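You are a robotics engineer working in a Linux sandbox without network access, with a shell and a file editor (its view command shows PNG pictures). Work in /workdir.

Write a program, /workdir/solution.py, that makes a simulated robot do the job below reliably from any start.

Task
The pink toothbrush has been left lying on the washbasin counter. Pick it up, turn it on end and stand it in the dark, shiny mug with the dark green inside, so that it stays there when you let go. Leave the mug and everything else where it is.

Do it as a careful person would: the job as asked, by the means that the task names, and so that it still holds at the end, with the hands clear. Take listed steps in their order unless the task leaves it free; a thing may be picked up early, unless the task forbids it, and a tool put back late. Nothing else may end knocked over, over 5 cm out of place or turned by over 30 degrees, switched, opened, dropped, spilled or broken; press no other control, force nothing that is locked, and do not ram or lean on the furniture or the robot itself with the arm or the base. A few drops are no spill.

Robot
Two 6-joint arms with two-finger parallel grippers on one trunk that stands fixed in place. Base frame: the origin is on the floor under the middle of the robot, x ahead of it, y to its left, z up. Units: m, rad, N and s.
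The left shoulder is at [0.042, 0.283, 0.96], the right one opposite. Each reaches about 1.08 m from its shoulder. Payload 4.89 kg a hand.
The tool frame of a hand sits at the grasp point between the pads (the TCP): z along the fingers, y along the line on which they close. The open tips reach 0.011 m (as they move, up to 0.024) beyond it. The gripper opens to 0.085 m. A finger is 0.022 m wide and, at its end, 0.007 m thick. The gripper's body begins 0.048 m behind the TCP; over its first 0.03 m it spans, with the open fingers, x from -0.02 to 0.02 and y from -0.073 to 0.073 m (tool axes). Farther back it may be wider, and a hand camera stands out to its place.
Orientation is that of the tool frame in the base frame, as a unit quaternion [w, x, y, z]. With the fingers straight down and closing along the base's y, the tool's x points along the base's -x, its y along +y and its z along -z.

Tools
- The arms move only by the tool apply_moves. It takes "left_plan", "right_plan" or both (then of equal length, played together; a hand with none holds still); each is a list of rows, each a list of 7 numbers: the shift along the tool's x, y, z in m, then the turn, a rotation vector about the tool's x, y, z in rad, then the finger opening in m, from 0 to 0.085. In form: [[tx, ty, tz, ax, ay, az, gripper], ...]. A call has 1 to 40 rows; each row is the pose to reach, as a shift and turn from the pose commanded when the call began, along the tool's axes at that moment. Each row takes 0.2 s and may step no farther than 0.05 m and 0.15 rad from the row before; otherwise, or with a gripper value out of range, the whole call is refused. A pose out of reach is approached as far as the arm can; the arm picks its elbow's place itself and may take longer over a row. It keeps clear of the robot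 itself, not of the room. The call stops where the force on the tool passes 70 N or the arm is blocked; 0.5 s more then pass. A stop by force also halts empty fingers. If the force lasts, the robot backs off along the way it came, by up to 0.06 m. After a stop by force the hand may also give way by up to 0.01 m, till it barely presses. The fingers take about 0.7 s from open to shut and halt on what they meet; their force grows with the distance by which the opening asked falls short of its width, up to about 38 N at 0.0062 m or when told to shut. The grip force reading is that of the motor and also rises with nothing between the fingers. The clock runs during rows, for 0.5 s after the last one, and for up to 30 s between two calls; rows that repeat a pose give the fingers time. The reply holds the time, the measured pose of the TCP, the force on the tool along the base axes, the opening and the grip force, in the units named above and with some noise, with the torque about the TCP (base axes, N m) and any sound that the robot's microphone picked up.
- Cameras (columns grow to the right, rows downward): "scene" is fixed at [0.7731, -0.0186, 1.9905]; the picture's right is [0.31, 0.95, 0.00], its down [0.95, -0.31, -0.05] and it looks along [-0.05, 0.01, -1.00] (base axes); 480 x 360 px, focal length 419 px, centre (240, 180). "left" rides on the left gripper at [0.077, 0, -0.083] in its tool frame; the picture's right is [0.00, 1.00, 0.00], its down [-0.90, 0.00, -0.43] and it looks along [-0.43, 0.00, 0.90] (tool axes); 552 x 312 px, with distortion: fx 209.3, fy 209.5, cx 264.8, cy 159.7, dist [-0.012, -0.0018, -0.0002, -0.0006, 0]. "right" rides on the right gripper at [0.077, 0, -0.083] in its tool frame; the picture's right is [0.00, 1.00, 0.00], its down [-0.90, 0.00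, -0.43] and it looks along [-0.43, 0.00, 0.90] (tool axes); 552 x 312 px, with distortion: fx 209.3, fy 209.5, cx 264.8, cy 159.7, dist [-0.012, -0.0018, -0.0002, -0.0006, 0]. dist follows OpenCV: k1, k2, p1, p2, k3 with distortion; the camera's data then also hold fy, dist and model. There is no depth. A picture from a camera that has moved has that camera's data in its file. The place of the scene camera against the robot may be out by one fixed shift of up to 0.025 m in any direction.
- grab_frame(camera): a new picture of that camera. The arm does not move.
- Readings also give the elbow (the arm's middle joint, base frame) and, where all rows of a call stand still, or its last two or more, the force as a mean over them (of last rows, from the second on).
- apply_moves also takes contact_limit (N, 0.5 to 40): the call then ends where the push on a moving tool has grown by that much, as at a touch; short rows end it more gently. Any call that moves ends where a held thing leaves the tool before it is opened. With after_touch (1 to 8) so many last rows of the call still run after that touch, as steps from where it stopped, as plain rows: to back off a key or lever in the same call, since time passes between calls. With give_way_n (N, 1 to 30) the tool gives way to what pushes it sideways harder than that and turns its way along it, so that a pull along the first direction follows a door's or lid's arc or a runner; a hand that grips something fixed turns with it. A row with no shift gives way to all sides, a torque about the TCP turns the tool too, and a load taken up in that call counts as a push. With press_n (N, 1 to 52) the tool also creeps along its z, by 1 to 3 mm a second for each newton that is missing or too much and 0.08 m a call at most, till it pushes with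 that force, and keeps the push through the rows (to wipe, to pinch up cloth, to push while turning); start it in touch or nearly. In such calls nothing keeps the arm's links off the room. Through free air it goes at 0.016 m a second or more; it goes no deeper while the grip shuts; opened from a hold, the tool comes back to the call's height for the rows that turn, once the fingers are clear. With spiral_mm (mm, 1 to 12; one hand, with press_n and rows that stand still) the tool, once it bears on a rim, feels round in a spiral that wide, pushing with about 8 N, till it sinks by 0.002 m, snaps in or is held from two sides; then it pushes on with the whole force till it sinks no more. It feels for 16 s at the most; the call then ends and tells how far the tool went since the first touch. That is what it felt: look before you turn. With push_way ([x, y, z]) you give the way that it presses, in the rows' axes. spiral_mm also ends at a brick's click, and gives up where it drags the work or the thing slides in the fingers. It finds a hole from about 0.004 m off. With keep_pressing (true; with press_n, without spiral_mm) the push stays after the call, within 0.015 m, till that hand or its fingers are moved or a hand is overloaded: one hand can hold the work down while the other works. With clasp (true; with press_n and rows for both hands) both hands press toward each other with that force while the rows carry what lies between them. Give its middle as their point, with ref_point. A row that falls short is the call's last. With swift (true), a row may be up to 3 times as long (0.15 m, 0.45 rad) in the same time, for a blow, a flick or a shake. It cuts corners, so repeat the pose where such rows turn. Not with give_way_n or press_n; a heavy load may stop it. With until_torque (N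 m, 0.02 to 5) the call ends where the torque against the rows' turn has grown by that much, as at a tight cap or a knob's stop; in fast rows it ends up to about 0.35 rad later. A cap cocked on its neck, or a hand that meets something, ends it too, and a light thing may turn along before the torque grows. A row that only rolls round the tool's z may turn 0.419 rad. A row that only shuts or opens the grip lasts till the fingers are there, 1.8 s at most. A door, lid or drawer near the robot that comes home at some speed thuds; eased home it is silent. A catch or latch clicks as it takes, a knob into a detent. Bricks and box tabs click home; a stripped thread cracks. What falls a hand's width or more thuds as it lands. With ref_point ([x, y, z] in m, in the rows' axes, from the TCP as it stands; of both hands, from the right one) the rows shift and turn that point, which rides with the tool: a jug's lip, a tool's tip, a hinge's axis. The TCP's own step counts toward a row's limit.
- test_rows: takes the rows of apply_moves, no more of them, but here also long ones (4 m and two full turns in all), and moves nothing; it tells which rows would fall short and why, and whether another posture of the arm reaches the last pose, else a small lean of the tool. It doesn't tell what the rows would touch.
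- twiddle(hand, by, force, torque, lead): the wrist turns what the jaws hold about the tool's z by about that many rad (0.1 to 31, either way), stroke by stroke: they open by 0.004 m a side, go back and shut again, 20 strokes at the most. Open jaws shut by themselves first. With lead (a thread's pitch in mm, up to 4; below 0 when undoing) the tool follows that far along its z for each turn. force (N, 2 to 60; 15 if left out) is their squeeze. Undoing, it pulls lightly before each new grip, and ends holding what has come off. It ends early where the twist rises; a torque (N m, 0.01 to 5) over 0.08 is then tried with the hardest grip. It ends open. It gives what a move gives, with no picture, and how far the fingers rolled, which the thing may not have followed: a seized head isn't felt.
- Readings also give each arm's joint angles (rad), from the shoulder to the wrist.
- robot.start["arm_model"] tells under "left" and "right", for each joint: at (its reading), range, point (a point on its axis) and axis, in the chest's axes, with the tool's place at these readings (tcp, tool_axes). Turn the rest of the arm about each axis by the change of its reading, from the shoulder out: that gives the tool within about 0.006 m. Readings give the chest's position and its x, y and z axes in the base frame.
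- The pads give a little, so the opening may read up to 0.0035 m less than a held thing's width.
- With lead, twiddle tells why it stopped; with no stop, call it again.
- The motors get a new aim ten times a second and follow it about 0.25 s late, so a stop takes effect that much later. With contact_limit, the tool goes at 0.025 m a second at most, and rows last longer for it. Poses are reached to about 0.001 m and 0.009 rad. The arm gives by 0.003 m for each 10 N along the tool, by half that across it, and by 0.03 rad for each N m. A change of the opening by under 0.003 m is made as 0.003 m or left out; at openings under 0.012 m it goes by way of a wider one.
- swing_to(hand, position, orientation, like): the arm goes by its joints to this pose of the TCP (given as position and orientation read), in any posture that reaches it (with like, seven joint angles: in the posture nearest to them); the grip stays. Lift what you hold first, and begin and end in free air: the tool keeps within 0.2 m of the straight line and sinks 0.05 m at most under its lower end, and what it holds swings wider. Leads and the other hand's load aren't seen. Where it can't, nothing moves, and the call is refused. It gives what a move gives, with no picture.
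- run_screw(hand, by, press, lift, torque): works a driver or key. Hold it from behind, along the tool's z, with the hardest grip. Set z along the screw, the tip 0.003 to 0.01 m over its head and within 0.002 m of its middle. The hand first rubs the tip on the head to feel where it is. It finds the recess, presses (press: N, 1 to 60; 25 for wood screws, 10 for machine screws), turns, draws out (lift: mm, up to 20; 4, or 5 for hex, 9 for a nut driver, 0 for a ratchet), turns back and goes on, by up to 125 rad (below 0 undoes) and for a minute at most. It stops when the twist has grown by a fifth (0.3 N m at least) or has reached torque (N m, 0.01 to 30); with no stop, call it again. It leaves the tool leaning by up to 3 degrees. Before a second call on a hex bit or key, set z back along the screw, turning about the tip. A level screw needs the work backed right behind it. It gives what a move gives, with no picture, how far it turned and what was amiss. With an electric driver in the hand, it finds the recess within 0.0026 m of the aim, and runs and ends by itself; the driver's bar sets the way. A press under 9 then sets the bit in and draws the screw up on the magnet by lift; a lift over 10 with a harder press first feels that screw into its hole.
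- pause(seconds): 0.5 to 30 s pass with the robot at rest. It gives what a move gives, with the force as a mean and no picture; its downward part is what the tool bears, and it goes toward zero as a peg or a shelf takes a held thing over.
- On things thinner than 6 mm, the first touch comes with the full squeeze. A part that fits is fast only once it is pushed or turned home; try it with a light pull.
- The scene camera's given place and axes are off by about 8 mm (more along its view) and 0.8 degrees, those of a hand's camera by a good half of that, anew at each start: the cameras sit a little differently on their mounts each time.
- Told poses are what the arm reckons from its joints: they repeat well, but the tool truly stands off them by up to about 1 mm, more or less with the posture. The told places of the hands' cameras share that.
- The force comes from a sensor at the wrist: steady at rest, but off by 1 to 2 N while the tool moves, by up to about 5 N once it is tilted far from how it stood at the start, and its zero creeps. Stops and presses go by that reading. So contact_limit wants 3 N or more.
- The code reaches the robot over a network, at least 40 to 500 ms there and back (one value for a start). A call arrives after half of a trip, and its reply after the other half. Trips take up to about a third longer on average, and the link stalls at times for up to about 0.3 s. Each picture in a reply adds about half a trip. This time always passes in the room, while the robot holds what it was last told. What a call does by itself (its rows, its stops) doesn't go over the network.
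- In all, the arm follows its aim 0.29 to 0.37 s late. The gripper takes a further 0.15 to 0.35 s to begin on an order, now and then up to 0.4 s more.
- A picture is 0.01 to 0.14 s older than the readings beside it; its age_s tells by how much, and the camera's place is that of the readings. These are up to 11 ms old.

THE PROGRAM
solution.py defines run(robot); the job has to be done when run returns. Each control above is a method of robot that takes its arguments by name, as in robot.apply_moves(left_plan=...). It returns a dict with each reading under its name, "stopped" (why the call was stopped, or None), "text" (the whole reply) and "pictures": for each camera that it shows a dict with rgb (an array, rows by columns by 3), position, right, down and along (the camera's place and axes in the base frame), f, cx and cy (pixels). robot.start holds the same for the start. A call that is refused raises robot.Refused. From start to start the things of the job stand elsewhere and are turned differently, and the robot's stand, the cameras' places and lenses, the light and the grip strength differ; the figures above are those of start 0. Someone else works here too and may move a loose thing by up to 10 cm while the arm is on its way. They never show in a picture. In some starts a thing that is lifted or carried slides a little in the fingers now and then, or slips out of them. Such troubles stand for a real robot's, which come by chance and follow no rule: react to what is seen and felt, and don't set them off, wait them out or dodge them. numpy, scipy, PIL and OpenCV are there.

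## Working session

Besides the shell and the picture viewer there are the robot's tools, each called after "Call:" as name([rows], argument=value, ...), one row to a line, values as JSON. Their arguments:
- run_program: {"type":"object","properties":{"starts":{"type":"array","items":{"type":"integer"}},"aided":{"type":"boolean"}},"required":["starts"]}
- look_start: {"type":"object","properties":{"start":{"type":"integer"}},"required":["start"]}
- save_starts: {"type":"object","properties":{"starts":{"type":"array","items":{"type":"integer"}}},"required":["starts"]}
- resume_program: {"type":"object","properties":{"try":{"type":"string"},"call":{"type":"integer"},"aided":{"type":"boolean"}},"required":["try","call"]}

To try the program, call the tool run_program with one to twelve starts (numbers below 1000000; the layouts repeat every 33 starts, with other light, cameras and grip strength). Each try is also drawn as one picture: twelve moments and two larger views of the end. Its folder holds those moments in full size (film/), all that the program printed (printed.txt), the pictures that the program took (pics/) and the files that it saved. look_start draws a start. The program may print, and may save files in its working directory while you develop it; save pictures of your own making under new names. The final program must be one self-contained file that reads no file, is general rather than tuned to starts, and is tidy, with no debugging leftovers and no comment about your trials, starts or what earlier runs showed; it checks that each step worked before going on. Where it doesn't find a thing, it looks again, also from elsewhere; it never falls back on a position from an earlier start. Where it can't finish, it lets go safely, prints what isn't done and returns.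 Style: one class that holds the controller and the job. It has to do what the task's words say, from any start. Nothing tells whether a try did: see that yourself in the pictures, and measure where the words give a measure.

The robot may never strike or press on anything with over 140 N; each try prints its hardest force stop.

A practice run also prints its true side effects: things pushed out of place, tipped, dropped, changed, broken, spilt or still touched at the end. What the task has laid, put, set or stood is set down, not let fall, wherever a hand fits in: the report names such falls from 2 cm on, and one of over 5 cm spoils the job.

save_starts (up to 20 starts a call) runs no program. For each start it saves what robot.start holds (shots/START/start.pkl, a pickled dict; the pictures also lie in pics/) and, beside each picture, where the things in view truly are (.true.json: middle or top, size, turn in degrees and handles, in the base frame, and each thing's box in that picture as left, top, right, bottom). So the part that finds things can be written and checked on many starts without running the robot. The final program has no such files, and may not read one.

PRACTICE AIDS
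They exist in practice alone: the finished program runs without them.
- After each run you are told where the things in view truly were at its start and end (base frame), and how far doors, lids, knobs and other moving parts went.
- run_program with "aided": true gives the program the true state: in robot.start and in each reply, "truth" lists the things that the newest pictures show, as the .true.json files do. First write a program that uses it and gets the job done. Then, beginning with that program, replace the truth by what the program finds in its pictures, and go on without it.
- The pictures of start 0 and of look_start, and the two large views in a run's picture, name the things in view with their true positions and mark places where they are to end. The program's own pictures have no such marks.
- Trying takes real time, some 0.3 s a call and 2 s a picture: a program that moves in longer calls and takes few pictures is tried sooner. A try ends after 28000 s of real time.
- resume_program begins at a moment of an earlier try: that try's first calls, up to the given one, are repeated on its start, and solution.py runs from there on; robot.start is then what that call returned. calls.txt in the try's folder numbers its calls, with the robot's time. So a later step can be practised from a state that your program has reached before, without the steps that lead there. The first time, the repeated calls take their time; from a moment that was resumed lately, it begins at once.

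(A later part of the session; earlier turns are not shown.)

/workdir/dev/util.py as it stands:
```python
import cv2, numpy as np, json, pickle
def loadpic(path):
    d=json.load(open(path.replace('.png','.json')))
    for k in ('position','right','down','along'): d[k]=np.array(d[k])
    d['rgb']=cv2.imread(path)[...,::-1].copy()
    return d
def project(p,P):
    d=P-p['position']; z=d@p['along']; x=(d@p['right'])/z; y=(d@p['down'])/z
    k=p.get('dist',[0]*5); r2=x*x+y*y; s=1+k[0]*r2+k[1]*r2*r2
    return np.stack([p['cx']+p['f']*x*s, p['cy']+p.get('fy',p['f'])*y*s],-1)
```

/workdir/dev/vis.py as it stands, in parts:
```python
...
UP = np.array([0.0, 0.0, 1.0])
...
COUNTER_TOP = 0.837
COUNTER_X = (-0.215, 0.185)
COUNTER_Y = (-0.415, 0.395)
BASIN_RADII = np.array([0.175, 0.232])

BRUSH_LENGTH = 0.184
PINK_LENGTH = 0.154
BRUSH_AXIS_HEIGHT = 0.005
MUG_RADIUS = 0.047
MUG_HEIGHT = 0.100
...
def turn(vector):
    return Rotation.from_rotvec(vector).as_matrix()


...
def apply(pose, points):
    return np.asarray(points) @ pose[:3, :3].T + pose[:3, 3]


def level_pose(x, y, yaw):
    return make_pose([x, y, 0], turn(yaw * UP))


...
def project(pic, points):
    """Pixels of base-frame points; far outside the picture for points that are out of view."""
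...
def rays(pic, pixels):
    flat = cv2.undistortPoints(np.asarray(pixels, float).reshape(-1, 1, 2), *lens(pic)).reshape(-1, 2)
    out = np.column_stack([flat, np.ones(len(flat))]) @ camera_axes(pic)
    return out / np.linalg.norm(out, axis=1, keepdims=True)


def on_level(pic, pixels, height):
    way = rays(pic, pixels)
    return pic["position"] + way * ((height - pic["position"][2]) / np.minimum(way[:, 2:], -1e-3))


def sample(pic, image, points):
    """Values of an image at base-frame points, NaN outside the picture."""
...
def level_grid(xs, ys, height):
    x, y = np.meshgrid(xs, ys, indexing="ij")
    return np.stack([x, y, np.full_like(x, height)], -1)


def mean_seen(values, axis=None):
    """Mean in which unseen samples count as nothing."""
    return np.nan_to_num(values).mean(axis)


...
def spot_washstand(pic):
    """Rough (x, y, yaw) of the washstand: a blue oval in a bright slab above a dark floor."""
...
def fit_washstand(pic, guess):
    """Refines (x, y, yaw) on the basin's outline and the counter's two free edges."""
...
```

```bash
cd /workdir; cat >> dev/vis.py <<'E'


def tints(pic, stand):
    """Per pixel: log red/green, log blue/green and brightness, all relative to the bare counter."""
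    rgb = cv2.GaussianBlur(pic["rgb"].astype(np.float32), (0, 0), 0.6)
    spots = level_grid(np.linspace(*COUNTER_X, 30), np.linspace(*COUNTER_Y, 60), COUNTER_TOP)
    bare = sample(pic, rgb, apply(stand, spots))[np.linalg.norm(spots[..., :2] / BASIN_RADII, axis=-1) > 1.05]
    bare = bare[np.isfinite(bare[:, 0])]
    bare = bare[bare.mean(1) > 0.4 * np.percentile(rgb, 90)]
    if len(bare) < 10:
        bare = rgb.reshape(-1, 3)
    bare = bare[bare.mean(1) >= np.median(bare.mean(1))]
    logs = np.log(rgb / np.median(bare, axis=0) + 0.06)
    return logs[..., 0] - logs[..., 1], logs[..., 2] - logs[..., 1], np.exp(logs.mean(2))


def mug_cue(pic, stand):
    red, blue, light = tints(pic, stand)
    green = np.minimum.reduce([-red, 0.25 + 2 * (blue - red), 0.12 - 3 * blue])
    return np.clip(green / 0.3, 0, 1) * np.clip((0.65 - light) / 0.2, 0, 1), np.clip((0.55 - light) / 0.2, 0, 1)


def spot_mug(pic, stand):
    """(score, middle of the rim) of the best dark green disc of the mug's size on the counter."""
    green, dark = mug_cue(pic, stand)
    cue = green + 0.3 * dark * (cv2.dilate(green, np.ones((15, 15))) > 0.5)
    step = 0.003
    grid = apply(stand, level_grid(np.arange(COUNTER_X[0] - 0.1, COUNTER_X[1] + 0.06, step),
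                                   np.arange(COUNTER_Y[0] - 0.06, COUNTER_Y[1] + 0.1, step),
                                   COUNTER_TOP + MUG_HEIGHT))
    span = np.arange(-21, 22) * step
    radius = np.hypot(*np.meshgrid(span, span))
    inside, around = radius < MUG_BORE, (radius > MUG_RADIUS) & (radius < MUG_RADIUS + 0.015)
    score = cv2.filter2D(np.nan_to_num(sample(pic, cue, grid)), -1, inside / inside.sum() - around / around.sum())
    start = grid[np.unravel_index(score.argmax(), score.shape)]
    angle = np.linspace(0, 2 * np.pi, 72, endpoint=False)
    ring = np.column_stack([np.cos(angle), np.sin(angle), 0 * angle])
    offsets = np.linspace(0.0005, 0.006, 5)[:, None, None]

    def misfit(shift):
        middle = start + [*shift, 0]
        return -mean_seen(sample(pic, cue, middle + (MUG_BORE - offsets) * ring)
                          - sample(pic, cue, middle + (MUG_BORE + offsets) * ring))

    result = minimize(misfit, [0, 0], method="Nelder-Mead",
                      options={"initial_simplex": [[0, 0], [0.004, 0], [0, 0.004]], "xatol": 2e-4})
    return min(score.max(), -result.fun), start + [*result.x, 0]


def pink_streaks(pic, stand):
    """Straight pink streaks in a picture, as (two end pixels, widths along it, pink area), largest first."""
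    red, blue, light = tints(pic, stand)
    pink = np.minimum.reduce([red + blue, 2.5 * red, 2.5 * blue + 0.15]) * (light > 0.12)
    count, labels, stats, _ = cv2.connectedComponentsWithStats((pink > 0.11).astype(np.uint8))
    streaks = []
    for label in 1 + np.argsort(-stats[1:, cv2.CC_STAT_AREA])[:25]:
        rows, cols = np.nonzero(labels == label)
        strong = pink[rows, cols] > min(0.5 * np.percentile(pink[rows, cols], 80), 0.16)
        pixels = np.column_stack([cols, rows])[strong].astype(np.float32)
        if len(pixels) < 20 or np.percentile(pink[rows, cols], 80) < 0.14:
            continue
        line = cv2.fitLine(pixels, cv2.DIST_HUBER, 0, 0.01, 0.01).ravel()
        way, middle = line[:2], line[2:]
        along = (pixels - middle) @ way
        low, high = along.min() - 0.5, along.max() + 0.5
        widths = np.histogram(along, 10, (low, high))[0] / ((high - low) / 10)
        if high - low > 3 * widths.max():
            streaks.append((middle + np.outer([low, high], way), widths))
    return streaks
E
sed -i 's/^MUG_RADIUS = 0.047/MUG_RADIUS = 0.047\nMUG_BORE = 0.0455/' dev/vis.py
cat > dev/t3.py <<'E'
import sys,time; sys.path.insert(0,'/workdir/dev')
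from vis import *
from util import loadpic
import pickle, json
np.set_printoptions(precision=3,suppress=True,linewidth=200)
for i in range(40):
    s=pickle.load(open(f'/workdir/shots/{i}/start.pkl','rb')); p=s['pictures']['scene']
    sc,g=spot_washstand(p); sc2,pl=fit_washstand(p,g); st=level_pose(*pl)
    T=json.load(open(f'/workdir/shots/{i}/pics/000_scene.true.json'))['things']
    ms,m=spot_mug(p,st)
    out='%d mug %.2f %s'%(i,ms,(m-T[1]['centre'])[:2])
    for cam in ('scene','right'):
        q=s['pictures'][cam]; out+=' | '
        for e,w in pink_streaks(q,st):
            E=on_level(q,e,0.842); out+=' (L %.3f d %.2f)'%(np.linalg.norm(E[0]-E[1]),np.linalg.norm(E.mean(0)-T[0]['centre']))
    print(out)
st=level_pose(0.897,-0.063,-np.pi/4)
for n in ('004','006','009','012','015','017','019','022'):
    p=loadpic(f'/workdir/runs/003_start2/pics/{n}_left.png')
    print(n,spot_mug(p,st),fit_washstand(p,[0.897,-0.063,-np.pi/4]))
    for e,w in pink_streaks(p,st):
        E=on_level(p,e,0.842); print('   ',E.ravel(),np.linalg.norm(E[0]-E[1]),w)
E
python3 dev/t3.py
```

```text
0 mug 0.75 [-0.005 -0.023] |  (L 0.151 d 0.01) |  (L 0.153 d 0.02) (L 0.062 d 0.57)
1 mug 0.62 [ 0.002 -0.021] |  (L 0.152 d 0.02) (L 0.127 d 0.72) |  (L 0.155 d 0.02) (L 0.044 d 0.52) (L 0.068 d 1.06)
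2 mug 0.67 [ 0.005 -0.005] |  (L 0.153 d 0.01) |  (L 0.117 d 0.01) (L 0.061 d 0.61)
3 mug 0.70 [-0.02  -0.004] |  (L 0.241 d 1.14) (L 0.104 d 0.45) (L 0.069 d 0.03) |  (L 0.149 d 0.02) (L 0.065 d 0.30)
4 mug 0.62 [-0.024 -0.011] |  (L 0.141 d 0.03) (L 0.137 d 0.57) (L 0.068 d 1.25) |  (L 0.086 d 0.02) (L 0.061 d 0.61) (L 0.055 d 0.70)
5 mug 0.50 [-0.004  0.018] |  (L 0.143 d 0.02) (L 0.097 d 0.47) |  (L 0.148 d 0.01) (L 0.088 d 0.68) (L 0.055 d 0.62)
6 mug 0.58 [-0.002 -0.023] |  (L 0.135 d 0.05) (L 0.101 d 0.73) |  (L 0.042 d 0.08) (L 0.038 d 0.04) (L 0.052 d 0.56)
7 mug 0.61 [-0.005  0.013] |  (L 0.174 d 0.58) (L 0.160 d 0.62) (L 0.144 d 0.03) |  (L 0.149 d 0.02) (L 0.118 d 0.65)
8 mug 0.68 [0.02  0.004] |  (L 0.148 d 0.02) |  (L 0.151 d 0.02) (L 0.068 d 0.72)
9 mug 0.67 [-0.023  0.018] |  (L 0.151 d 0.04) (L 0.076 d 0.52) |  (L 0.148 d 0.02) (L 0.105 d 0.60)
10 mug 0.62 [-0.009  0.   ] |  (L 0.146 d 0.49) (L 0.151 d 0.03) |  (L 0.152 d 0.01) (L 0.048 d 0.62)
11 mug 0.52 [-0.014 -0.009] |  (L 0.150 d 0.62) (L 0.133 d 0.03) (L 0.115 d 0.65) (L 0.100 d 1.25) |  (L 0.108 d 0.05) (L 0.058 d 0.29) (L 0.174 d 0.47) (L 0.085 d 0.60) (L 0.028 d 0.31) (L 0.057 d 0.50) (L 0.051 d 0.69)
12 mug 0.74 [ 0.007 -0.007] |  (L 0.156 d 0.01) (L 0.038 d 0.70) |  (L 0.156 d 0.02) (L 0.086 d 0.56)
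13 mug 0.69 [-0.003 -0.015] |  (L 0.144 d 0.51) (L 0.145 d 0.02) |  (L 0.147 d 0.02)
14 mug 0.75 [0.013 0.008] |  (L 0.149 d 0.01) (L 0.035 d 0.94) |  (L 0.152 d 0.02) (L 0.129 d 0.65)
15 mug 0.71 [ 0.03  -0.023] |  (L 0.156 d 0.03) (L 0.106 d 0.77) (L 0.060 d 0.81) |  (L 0.157 d 0.01) (L 0.073 d 0.52)
16 mug 0.68 [ 0.012 -0.006] |  (L 0.267 d 0.69) (L 0.145 d 0.03) (L 0.138 d 0.68) |  (L 0.155 d 0.02) (L 0.099 d 0.56)
17 mug 0.82 [-0.007  0.013] |  (L 0.154 d 0.03) (L 0.070 d 0.15) |  (L 0.148 d 0.01)
18 mug 0.55 [ 0.009 -0.004] |  (L 0.406 d 0.86) (L 0.159 d 0.01) (L 0.059 d 0.83) (L 0.064 d 0.79) (L 0.046 d 0.86) |  (L 0.060 d 0.57) (L 0.032 d 0.04)
19 mug 0.74 [-0.021 -0.017] |  (L 0.151 d 0.03) |  (L 0.150 d 0.01) (L 0.057 d 0.65)
20 mug 0.76 [-0.015 -0.015] |  (L 0.157 d 0.03) |  (L 0.096 d 0.04) (L 0.142 d 0.63) (L 0.096 d 0.84) (L 0.055 d 1.04)
21 mug 0.56 [ 0.022 -0.019] |  (L 0.141 d 0.02) (L 0.066 d 0.61) |  (L 0.148 d 0.02) (L 0.172 d 0.67)
22 mug 0.62 [ 0.008 -0.011] |  (L 0.137 d 0.03) (L 0.089 d 0.48) (L 0.078 d 1.11) (L 0.093 d 1.22) |  (L 0.131 d 0.03) (L 0.058 d 0.23)
23 mug 0.90 [-0.01  -0.005] |  (L 0.152 d 0.03) |  (L 0.146 d 0.02) (L 0.115 d 0.74)
24 mug 0.74 [ 0.006 -0.007] |  (L 0.147 d 0.02) (L 0.036 d 1.06) (L 0.038 d 0.44) |  (L 0.154 d 0.01) (L 0.031 d 0.55) (L 0.056 d 0.74)
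25 mug 0.61 [-0.004  0.005] |  (L 0.148 d 0.67) (L 0.146 d 0.01) (L 0.059 d 0.59) |  (L 0.151 d 0.02) (L 0.112 d 0.62)
26 mug 0.61 [-0.01  -0.018] |  (L 0.142 d 0.01) (L 0.111 d 0.58) (L 0.038 d 0.89) |  (L 0.153 d 0.01)
27 mug 0.74 [0.004 0.006] |  (L 0.152 d 0.02) (L 0.102 d 0.48) |  (L 0.150 d 0.02) (L 0.067 d 0.62)
28 mug 0.77 [-0.004  0.013] |  (L 0.151 d 0.00) |  (L 0.150 d 0.02) (L 0.082 d 0.65)
29 mug 0.65 [-0.01  -0.003] |  (L 0.149 d 0.03) (L 0.139 d 0.63) (L 0.086 d 0.91) |  (L 0.148 d 0.01) (L 0.065 d 0.56)
30 mug 0.70 [0.024 0.014] |  (L 0.149 d 0.04) (L 0.055 d 0.70) (L 0.053 d 0.43) (L 0.047 d 0.68) |  (L 0.153 d 0.02)
31 mug 0.68 [0.002 0.011] |  (L 0.154 d 0.03) (L 0.123 d 0.62) (L 0.029 d 0.58) |  (L 0.389 d 1.11) (L 0.154 d 0.02) (L 0.105 d 0.60) (L 0.127 d 0.97) (L 0.060 d 0.91) (L 0.081 d 0.88)
32 mug 0.61 [-0.015 -0.005] |  (L 0.182 d 0.47) (L 0.147 d 0.01) (L 0.055 d 0.85) (L 0.061 d 0.65) (L 0.048 d 0.50) |  (L 0.153 d 0.02) (L 0.020 d 0.60)
33 mug 0.76 [0.018 0.002] |  (L 0.151 d 0.02) |  (L 0.081 d 0.98) (L 0.082 d 0.60)
34 mug 0.70 [-0.051  0.007] |  (L 0.158 d 0.07) |  (L 0.165 d 0.68)
35 mug 0.62 [0.021 0.007] |  (L 0.146 d 0.58) (L 0.147 d 0.02) |  (L 0.151 d 0.01) (L 0.045 d 0.55)
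36 mug 0.74 [0.02  0.008] |  (L 0.149 d 0.03) (L 0.045 d 0.64) (L 0.040 d 0.62) |  (L 0.146 d 0.01) (L 0.149 d 0.70)
37 mug 0.88 [-0.01   0.013] |  (L 0.155 d 0.04) |  (L 0.139 d 0.02) (L 0.121 d 0.71)
38 mug 0.62 [ 0.02  -0.008] |  (L 0.141 d 0.04) (L 0.106 d 0.51) (L 0.054 d 0.87) (L 0.067 d 0.52) |  (L 0.151 d 0.01) (L 0.139 d 0.75)
39 mug 0.77 [-0.017  0.009] |  (L 0.144 d 0.03) |  (L 0.065 d 0.03) (L 0.062 d 0.54)
004 (np.float64(0.7759128212928772), array([1.079, 0.237, 0.937])) (np.float64(0.481093168258667), array([ 0.898, -0.06 , -0.784]))
006 (np.float64(0.8698479533195496), array([1.079, 0.237, 0.937])) (np.float64(0.2626778483390808), array([ 0.901, -0.062, -0.771]))
009 (np.float64(0.06262660771608353), array([1.071, 0.249, 0.937])) (np.float64(0.20828130841255188), array([ 0.91 , -0.068, -0.746]))
    [1.057 0.101 0.842 1.028 0.129 0.842] 0.04043762342519156 [1.071 1.606 2.677 1.606 3.212 3.212 2.142 2.142 1.071 0.535]
012 (np.float64(0.11620970815420151), array([1.06 , 0.238, 0.937])) (np.float64(0.6886723041534424), array([ 0.899, -0.059, -0.784]))
    [ 0.635 -0.294  0.842  0.548 -0.223  0.842] 0.11198460859456719 [ 7.454 10.215 12.148 13.666 14.08  14.632 15.461 15.461 16.151 12.01 ]
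    [0.564 0.479 0.842 0.561 0.503 0.842] 0.024942477366571236 [1.762 0.587 1.174 1.174 1.174 1.762 2.349 1.174 0.587 1.174]
015 (np.float64(0.0024752176832407713), array([ 0.582, -0.42 ,  0.937])) (np.float64(0.5536646246910095), array([ 0.891, -0.062, -0.77 ]))
    [ 0.514 -0.195  0.842  0.635 -0.289  0.842] 0.15359058029937417 [ 5.388  1.043  1.39   3.476 10.689  9.907  8.951  8.517  6.431  3.998]
017 (np.float64(0.006857639644294977), array([ 0.595, -0.433,  0.937])) (np.float64(0.5231152176856995), array([ 0.891, -0.062, -0.776]))
    [ 0.513 -0.194  0.842  0.636 -0.289  0.842] 0.15532207536399625 [ 6.694  5.508  2.203  3.22  10.422 10.253  9.49   8.389  6.864  4.406]
019 (np.float64(0.008705977350473404), array([ 0.575, -0.429,  0.937])) (np.float64(0.4468443989753723), array([ 0.89 , -0.062, -0.772]))
    [ 0.513 -0.194  0.842  0.635 -0.289  0.842] 0.15532985226368365 [ 7.682  8.508  4.213  4.956 11.482 11.317 10.078  8.921  6.939  4.213]
022 (np.float64(0.00046840336290188134), array([ 0.504, -0.249,  0.937])) (np.float64(0.15095803141593933), array([ 0.889, -0.057, -0.755]))
    [ 0.514 -0.193  0.842  0.64  -0.293  0.842] 0.16048439841028725 [16.602 18.716 20.477 22.415 23.428 21.886 20.345 18.275 13.872  8.719]
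```

```bash
cd /workdir; cat > dev/t4.py <<'E'
import sys,time; sys.path.insert(0,'/workdir/dev')
from vis import *
from util import loadpic
import pickle, json
tiles=[]
for i,cam in [(3,'scene'),(2,'right'),(4,'right'),(6,'right'),(18,'right'),(20,'right'),(33,'right'),(34,'right'),(39,'right'),(11,'right')]:
    s=pickle.load(open(f'/workdir/shots/{i}/start.pkl','rb')); p=s['pictures']['scene']
    sc,g=spot_washstand(p); sc2,pl=fit_washstand(p,g); st=level_pose(*pl)
    q=s['pictures'][cam]
    T=json.load(open(f'/workdir/shots/{i}/pics/000_scene.true.json'))['things']
    c=tuple(project(q,np.array(T[0]['centre'])).tolist())
    red,blue,light=tints(q,st)
    pink = np.minimum.reduce([red + blue, 2.5 * red, 2.5 * blue + 0.15]) * (light > 0.12)
    a=cv2.getRectSubPix(q['rgb'][...,::-1].copy(),(110,110),c)
    b=cv2.getRectSubPix(np.clip(pink*800+60,0,255).astype(np.uint8),(110,110),c)
    tiles.append(cv2.resize(np.vstack([a,np.dstack([b]*3)]),None,fx=2.6,fy=2.6,interpolation=cv2.INTER_NEAREST))
cv2.imwrite('/workdir/dev/a.png',np.vstack([np.hstack(tiles[:5]),np.hstack(tiles[5:])]))
E
python3 dev/t4.py
```

```text
(no output)
```

View /workdir/dev/a.png

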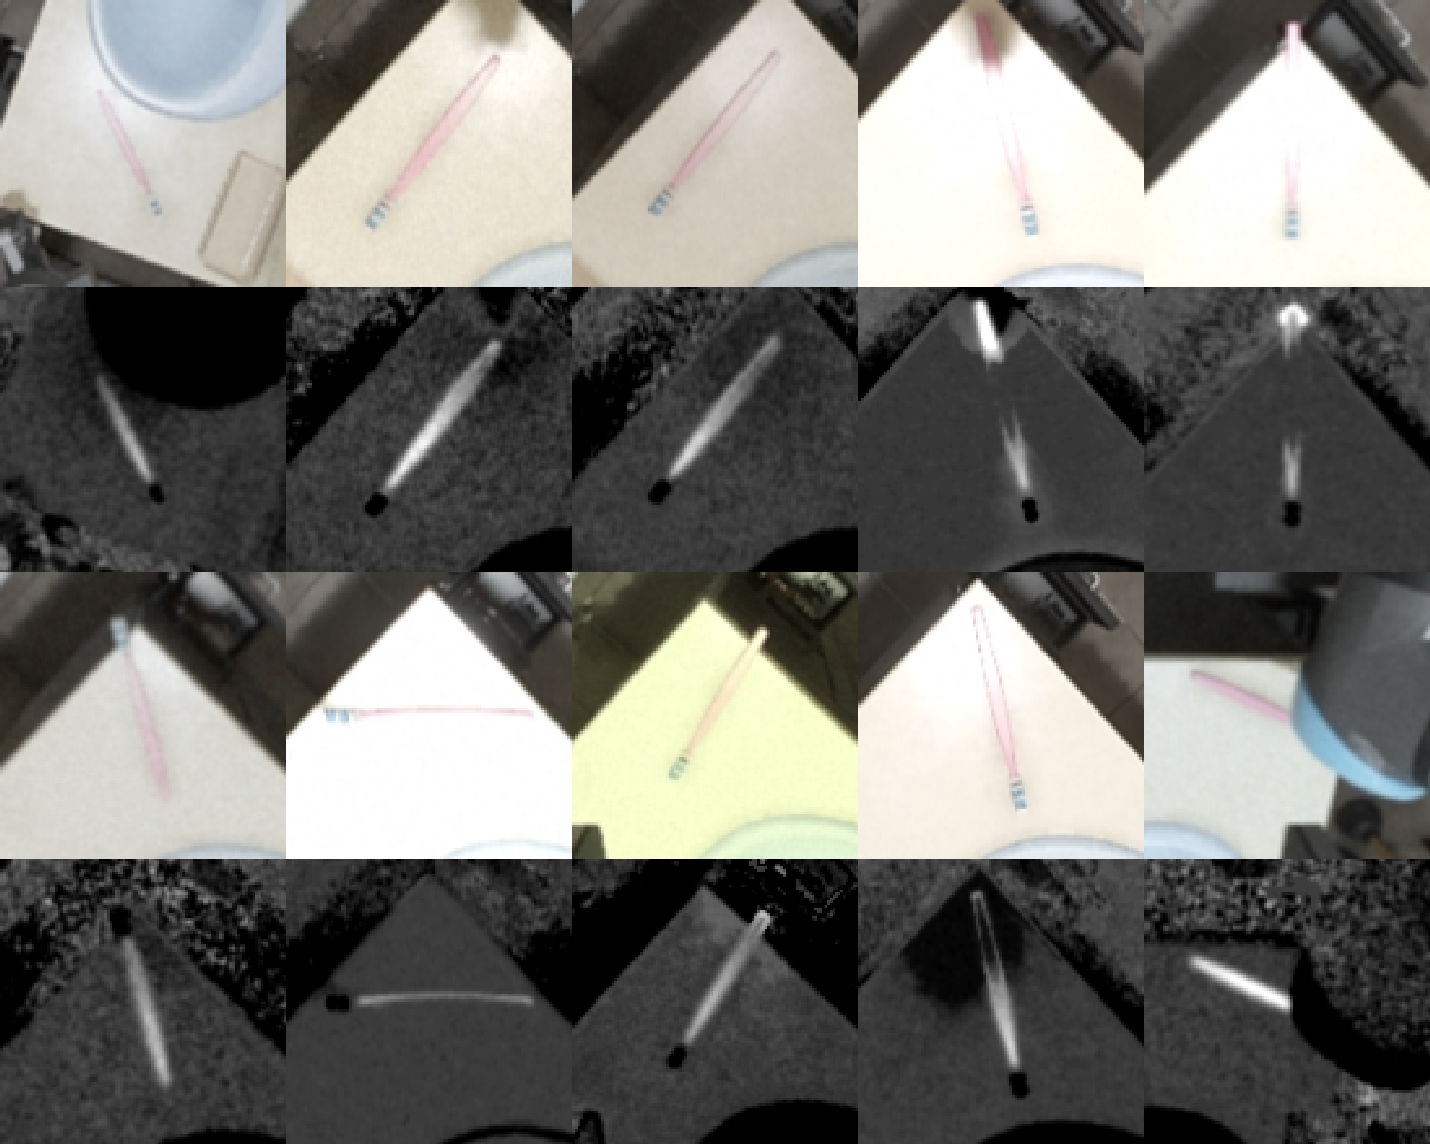

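```bash
cd /workdir; cat > dev/t5.py <<'E'
import sys; sys.path.insert(0,'/workdir/dev')
from vis import *
from util import loadpic
np.set_printoptions(precision=3,suppress=True,linewidth=200)
st=level_pose(0.897,-0.062,-np.pi/4); inv=np.linalg.inv(st)
P={n:loadpic(f'/workdir/runs/003_start2/pics/{n}_left.png') for n in ('004','006','009','012','015','022')}
off={'004':(0,0),'006':(828,0),'009':(0,468),'012':(828,468),'015':(0,936),'022':(828,936)}
def tri(name,**obs):
    A=np.zeros((3,3)); b=np.zeros(3)
    for k,(x,y) in obs.items():
        k=k[1:]; px=((x-off[k][0]+0.5)/1.5-0.5,(y-off[k][1]+0.5)/1.5-0.5)
        d=rays(P[k],[px])[0]; M=np.eye(3)-np.outer(d,d); A+=M; b+=M@P[k]['position']
    print(name,apply(inv,np.linalg.solve(A,b)))
tri('drain',p004=(235,104),p012=(1139,721),p015=(634,1160))
tri('blue cap top',p004=(387,379),p006=(1194,325),p009=(366,752))
tri('tonic cap',p006=(986,329),p009=(165,768))
tri('green cap',p004=(340,361),p006=(1134,302))
tri('spout tip',p004=(152,190),p015=(750,1288))
tri('lever tip',p004=(115,215),p015=(812,1328))
tri('soap',p004=(183,263),p006=(908,176))
tri('overflow',p004=(175,173),p006=(857,31),p015=(652,1255))
tri('container top',p006=(1140,258),p009=(262,718))
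tri('container base',p006=(1145,160),p009=(282,575),p004=(349,255))
tri('side ledge corner',p004=(527,268),p006=(1394,187),p009=(613,641))
tri('lighter',p004=(436,215),p006=(1262,108),p009=(452,532))
tri('lid hinge/top',p015=(284,1090),p022=(1076,1110))
tri('counter corner',p015=(329,944),p012=(828,468)) if 0 else None
E
python3 dev/t5.py; python3 - <<'E'
import numpy as np
c=np.array([0.897,-0.062]); X=np.array([1,-1])/2**.5; Y=np.array([1,1])/2**.5
for n,p in dict(dish=(0.762,-0.38),bleach=(0.406,-0.742),bath=(0.527,-0.607),spray=(0.513,-0.686),vial=(0.826,-0.42),mug=(1.079,0.238)).items():
    d=np.array(p)-c; print(n,round(d@X,3),round(d@Y,3))
E
```

```text
drain [-0.027 -0.004  0.712]
blue cap top [0.01 0.36 0.99]
tonic cap [0.14  0.204 1.003]
green cap [0.053 0.31  0.966]
spout tip [0.029 0.009 0.901]
lever tip [0.025 0.007 0.955]
soap [0.144 0.078 0.874]
overflow [ 0.07  -0.002  0.806]
container top [-0.004  0.261  0.953]
container base [-0.015  0.254  0.838]
side ledge corner [-0.205  0.417  0.897]
lighter [-0.154  0.291  0.847]
lid hinge/top [-0.03  -0.569  0.503]
dish 0.129 -0.32
bleach 0.134 -0.828
bath 0.124 -0.647
spray 0.17 -0.713
vial 0.203 -0.303
mug -0.083 0.341
```

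```bash
cd /workdir; python3 - <<'E'
s=open('dev/vis.py').read()
s=s[:s.index('def pink_streaks')]
s=s.replace("BASIN_RADII = np.array([0.175, 0.232])\n","""BASIN_RADII = np.array([0.175, 0.232])
BOWL_MIDDLE = np.array([-0.027, 0.0])
BOWL_RADII = np.array([0.125, 0.205])
BOWL_DEPTH = 0.125
""").replace("BRUSH_AXIS_HEIGHT","BRUSH_PROFILE = ([0, 0.055, 0.11, 0.154], [0.004, 0.007, 0.006, 0.0025])\nBRUSH_AXIS_HEIGHT")
s+='''def support_height(spots):
    """Height of the counter or of the basin's bowl under washstand-frame points."""
    inside = np.minimum(np.linalg.norm((spots[..., :2] - BOWL_MIDDLE) / BOWL_RADII, axis=-1), 1)
    return COUNTER_TOP - BOWL_DEPTH * (1 - inside ** 2.5)


def brush_cue(pic, stand):
    """Per pixel: how pink it is, like the handle, and how blue, like the bristles."""
    red, blue, light = tints(pic, stand)
    pink = np.minimum.reduce([red + blue, 2.5 * red, 2.5 * blue + 0.15])
    return np.dstack([np.maximum(pink, -0.02), blue - red]) * np.clip((light - 0.13) / 0.1, 0, 1)[..., None]


def ridge(pic, cue, feet, axes, stations):
    """How far the cue stands out from both sides, from -1 to 1, at stations along supposed brushes."""
    middle = feet[:, None] + stations[:, None] * axes[:, None]
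    across = np.cross(axes[:, None], middle - pic["position"])
    across /= np.linalg.norm(across, axis=-1, keepdims=True)
    pixel = np.linalg.norm(middle - pic["position"], axis=-1, keepdims=True) / pic["f"]
    half = np.interp(stations, *BRUSH_PROFILE)[:, None]
    half = np.where((stations < 0) | (stations > PINK_LENGTH), 0.005, half.T).T
    inner = np.mean([sample(pic, cue, middle + k * half * across) for k in (-0.8, -0.4, 0, 0.4, 0.8)], 0)
    sides = [np.mean([sample(pic, cue, middle + side * (half + 0.001 + k * pixel) * across) for k in (1.5, 3)], 0)
             for side in (-1, 1)]
    return np.tanh((inner - np.maximum(*sides)) / 0.1)


def brush_match(pic, cue, feet, axes):
    """Scores of supposed brushes, each given by the handle's end and the direction to the head."""
    stations = np.arange(-0.015, BRUSH_LENGTH, 0.002)
    stands_out = np.nan_to_num(ridge(pic, cue, np.atleast_2d(feet), np.atleast_2d(axes), stations))
    handle = (stations > 0) & (stations < PINK_LENGTH)
    pink = stands_out[:, handle, 0].sum(1) - np.maximum(stands_out[:, ~handle, 0], 0).sum(1)
    return pink / handle.sum() + 0.25 * stands_out[:, stations > PINK_LENGTH + 0.004, 1].mean(1)


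def climb(score, steps, rounds=5):
    """Best parameters near zero of a vectorised score, by ever finer grids."""
    best, steps = np.zeros(len(steps)), np.array(steps, float)
    side = 5 if len(steps) < 4 else 3
    lattice = np.stack(np.meshgrid(*[np.arange(side) - side // 2] * len(steps)), -1).reshape(-1, len(steps))
    for _ in range(rounds * (5 if side == 3 else 2) // 2):
        trials = best + lattice * steps
        scores = score(trials)
        best = trials[scores.argmax()]
        steps *= 0.75 if side == 3 else 0.5
    return scores.max(), best


def spot_brush(pic, stand):
    """(score, handle's end, direction to the head) of the best brush lying on the counter or in the basin."""
    cue = brush_cue(pic, stand)
    step = 0.003
    spots = level_grid(np.arange(COUNTER_X[0] - 0.13, COUNTER_X[1] + 0.11, step),
                       np.arange(COUNTER_Y[0] - 0.13, COUNTER_Y[1] + 0.11, step), 0)
    spots[..., 2] = support_height(spots) + BRUSH_AXIS_HEIGHT
    allowed = ((spots[..., :2] > [COUNTER_X[0] - 0.02, COUNTER_Y[0] - 0.02])
               & (spots[..., :2] < [COUNTER_X[1], COUNTER_Y[1]])).all(-1)
    seen = np.nan_to_num(sample(pic, cue, apply(stand, spots)))
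    pink, blue = np.tanh(seen[..., 0] / 0.1), np.tanh(seen[..., 1] / 0.3)
    span = np.arange(-38, 39) * step
    found = []
    for yaw in np.radians(np.arange(0, 360, 4)):
        local = level_grid(span, span, 0) @ turn(yaw * UP)
        along, off = local[..., 0] + PINK_LENGTH / 2, local[..., 1]
        handle, head = (along > 0) & (along < PINK_LENGTH), (along > PINK_LENGTH) & (along < BRUSH_LENGTH)
        core, left, right = abs(off) < 0.005, abs(off - 0.016) < 0.005, abs(off + 0.016) < 0.005

        def contrast(image, part):
            mid, one, other = (cv2.filter2D(image, -1, (part & lane) / (part & lane).sum())
                               for lane in (core, left, right))
            return mid - np.maximum(one, other)

        score = np.where(allowed, contrast(pink, handle) + 0.2 * contrast(blue, head), -1)
        found.append((score.max(), spots[np.unravel_index(score.argmax(), score.shape)], yaw))
    _, middle, yaw = max(found, key=lambda item: item[0])

    def lying(change, yaw):
        heading = np.column_stack([np.cos(yaw + change[:, 2]), np.sin(yaw + change[:, 2]), 0 * change[:, 2]])
        centre = middle + change * [1, 1, 0]
        feet = apply(stand, centre - heading * PINK_LENGTH / 2)
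        return feet, heading @ stand[:3, :3].T

    fits = []
    for way in (yaw, yaw + np.pi):
        score, change = climb(lambda c: brush_match(pic, cue, *lying(c, way)), [0.004, 0.004, 0.04])
        feet, axes = lying(change[None], way)
        fits.append((score, feet[0], axes[0]))
    fits.sort(key=lambda item: -item[0])
    return fits[0] + (fits[1][0],)
'''
open('dev/vis.py','w').write(s)
E
cat > dev/t3.py <<'E'
import sys,time; sys.path.insert(0,'/workdir/dev')
from vis import *
from util import loadpic
import pickle, json
np.set_printoptions(precision=3,suppress=True,linewidth=200)
def rep(q,st,c,yaw):
    t=time.time(); sc,f,u,alt=spot_brush(q,st)
    e=f+0.092*u-c; dy=(np.degrees(np.arctan2(u[1],u[0]))-yaw+180)%360-180
    return ' | %.2f/%.2f e %s dyaw %.1f %.1fs'%(sc,alt,e[:2],dy,time.time()-t)
for i in range(40):
    s=pickle.load(open(f'/workdir/shots/{i}/start.pkl','rb')); p=s['pictures']['scene']
    sc,g=spot_washstand(p); sc2,pl=fit_washstand(p,g); st=level_pose(*pl)
    T=json.load(open(f'/workdir/shots/{i}/pics/000_scene.true.json'))['things']
    out=str(i)
    for cam in ('scene','right'):
        q=s['pictures'][cam]
        out+=rep(q,level_pose(*fit_washstand(q,pl)[1]),np.array(T[0]['centre']),T[0]['yaw'])
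    print(out)
st=level_pose(0.897,-0.063,-np.pi/4)
for n in ('004','006','009','012','015','017','019','022'):
    p=loadpic(f'/workdir/runs/003_start2/pics/{n}_left.png')
    print(n,rep(p,st,np.array([0.589,-0.251,0.844]),-39))
E
python3 dev/t3.py
```

```text
0 | 1.16/0.84 e [-0.001 -0.029] dyaw 0.4 1.7s | 1.11/0.77 e [0.01  0.002] dyaw 0.8 1.6s
1 | 1.05/0.89 e [-0.004 -0.026] dyaw -1.3 1.6s | 0.98/0.73 e [0.001 0.002] dyaw -1.1 1.7s
2 | 1.14/0.78 e [ 0.004 -0.008] dyaw 0.2 1.6s | 1.01/0.70 e [ 0.006 -0.002] dyaw 1.1 1.6s
3 | 0.87/0.67 e [-0.023 -0.003] dyaw -0.0 1.6s | 1.15/0.94 e [-0.002  0.003] dyaw 0.8 1.6s
4 | 0.99/0.84 e [-0.019 -0.011] dyaw 0.5 1.6s | 0.94/0.73 e [-0.003 -0.004] dyaw 0.4 1.6s
5 | 0.89/0.87 e [0.001 0.027] dyaw -0.0 1.6s | 1.04/0.90 e [-0.002  0.001] dyaw 0.0 1.6s
6 | 0.98/0.81 e [-0.012 -0.04 ] dyaw 0.9 1.6s | 0.73/0.45 e [-0.006  0.006] dyaw 0.2 1.6s
7 | 0.96/0.90 e [-0.005  0.009] dyaw 0.3 1.6s | 1.09/0.86 e [ 0.005 -0.002] dyaw 1.4 1.7s
8 | 1.09/0.83 e [ 0.017 -0.003] dyaw -0.1 1.7s | 1.07/0.88 e [ 0.002 -0.   ] dyaw -0.5 1.7s
9 | 1.14/0.94 e [-0.03   0.011] dyaw 0.7 1.6s | 1.04/0.85 e [-0.006 -0.005] dyaw -0.5 1.7s
10 | 1.12/0.93 e [-0.022 -0.   ] dyaw -1.2 1.7s | 1.15/0.91 e [ 0.006 -0.001] dyaw 0.4 1.7s
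11 | 0.95/0.71 e [-0.015 -0.01 ] dyaw -0.0 1.6s | 0.75/0.64 e [-0.003 -0.02 ] dyaw -4.2 1.6s
12 | 1.14/0.93 e [ 0.002 -0.003] dyaw -1.5 1.6s | 1.11/0.89 e [0.001 0.002] dyaw 0.7 1.6s
13 | 0.89/0.86 e [-0.003 -0.004] dyaw -178.7 1.6s | 1.10/0.86 e [0.001 0.007] dyaw 0.8 1.6s
14 | 1.13/0.94 e [0.004 0.009] dyaw -0.7 1.6s | 0.97/0.76 e [0.002 0.002] dyaw -0.1 1.6s
15 | 1.10/0.87 e [ 0.026 -0.029] dyaw -0.5 1.7s | 1.08/0.80 e [ 0.001 -0.003] dyaw 1.0 1.7s
16 | 1.09/0.77 e [ 0.01  -0.014] dyaw 0.7 1.9s | 1.15/0.80 e [ 0.001 -0.003] dyaw -1.0 1.8s
17 | 1.15/0.93 e [-0.018  0.003] dyaw -0.4 1.7s | 1.17/0.95 e [0.004 0.002] dyaw 0.3 1.7s
18 | 1.07/0.83 e [ 0.005 -0.002] dyaw -0.8 1.6s | 0.44/0.25 e [0.002 0.002] dyaw 2.0 1.6s
19 | 1.14/0.94 e [-0.027 -0.017] dyaw -0.1 1.7s | 1.10/0.92 e [0.    0.003] dyaw 0.0 1.7s
20 | 0.98/0.92 e [-0.019 -0.034] dyaw 1.8 1.5s | 0.88/0.71 e [0.003 0.001] dyaw 0.6 1.6s
21 | 1.00/0.83 e [ 0.025 -0.016] dyaw 0.1 1.6s | 1.01/0.84 e [0.001 0.   ] dyaw -1.1 1.6s
22 | 0.96/0.84 e [ 0.004 -0.014] dyaw 0.1 1.7s | 0.97/0.84 e [-0.003 -0.004] dyaw 0.7 1.6s
23 | 1.14/0.80 e [-0.018 -0.011] dyaw 0.6 1.6s | 1.06/0.78 e [-0.005 -0.004] dyaw -1.2 1.6s
24 | 1.11/0.86 e [ 0.011 -0.003] dyaw 0.5 1.6s | 1.13/0.90 e [0.003 0.005] dyaw -0.1 1.6s
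25 | 1.11/0.90 e [-0.003  0.002] dyaw 1.2 1.6s | 1.11/0.89 e [ 0.001 -0.005] dyaw 0.0 1.6s
26 | 0.95/0.86 e [-0.008 -0.023] dyaw -1.1 1.6s | 1.16/0.94 e [ 0.001 -0.003] dyaw -0.4 1.7s
27 | 1.12/0.93 e [-0.006 -0.012] dyaw 1.8 1.6s | 1.13/0.93 e [ 0.003 -0.01 ] dyaw 0.2 1.7s
28 | 1.07/0.92 e [-0.003  0.014] dyaw 0.4 1.6s | 1.10/0.93 e [0.001 0.   ] dyaw -1.2 1.6s
29 | 1.03/0.83 e [-0.019 -0.008] dyaw -0.6 1.6s | 1.05/0.78 e [ 0.004 -0.009] dyaw 0.9 1.6s
30 | 1.16/0.93 e [0.032 0.006] dyaw 1.5 1.6s | 1.06/0.86 e [-0.006 -0.002] dyaw 0.3 1.6s
31 | 1.12/0.80 e [0.006 0.016] dyaw 0.1 1.6s | 0.93/0.75 e [-0.005  0.003] dyaw 0.4 1.7s
32 | 1.04/0.86 e [-0.012 -0.004] dyaw 0.5 1.7s | 1.16/0.93 e [ 0.001 -0.008] dyaw -0.6 1.7s
33 | 1.12/0.84 e [ 0.018 -0.003] dyaw -0.4 1.7s | 0.49/0.21 e [-0.001 -0.002] dyaw 0.9 1.6s
34 | 1.11/0.92 e [-0.058  0.006] dyaw -0.3 1.6s | 0.84/0.64 e [-0.007  0.001] dyaw -0.5 1.6s
35 | 1.02/0.87 e [0.011 0.011] dyaw -0.9 1.5s | 1.05/0.83 e [ 0.004 -0.002] dyaw 0.8 1.5s
36 | 1.16/0.95 e [0.022 0.009] dyaw -0.0 1.5s | 1.07/0.86 e [-0.001 -0.004] dyaw 0.1 1.5s
37 | 1.10/0.91 e [-0.025 -0.002] dyaw -0.3 1.5s | 0.97/0.81 e [-0.006 -0.006] dyaw -0.1 1.5s
38 | 0.87/0.86 e [ 0.049 -0.023] dyaw 179.6 1.6s | 1.09/0.88 e [-0.006 -0.007] dyaw -0.1 1.6s
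39 | 1.05/0.90 e [-0.017  0.015] dyaw 0.2 1.5s | 0.74/0.54 e [ 0.002 -0.   ] dyaw 0.6 1.5s
004  | 0.22/0.08 e [0.663 0.316] dyaw -163.4 1.5s
006  | 0.22/0.17 e [0.681 0.301] dyaw 34.7 1.5s
009  | 0.24/0.24 e [0.609 0.447] dyaw 45.6 1.5s
012  | 0.62/0.59 e [-0.001 -0.001] dyaw 1.7 1.6s
015  | 1.11/0.85 e [-0.002 -0.001] dyaw 0.7 1.7s
017  | 1.13/0.87 e [-0.001 -0.001] dyaw 0.9 1.7s
019  | 1.13/0.91 e [-0.001 -0.001] dyaw 0.9 1.7s
022  | 1.08/0.94 e [ 0.009 -0.008] dyaw 0.3 1.7s
```

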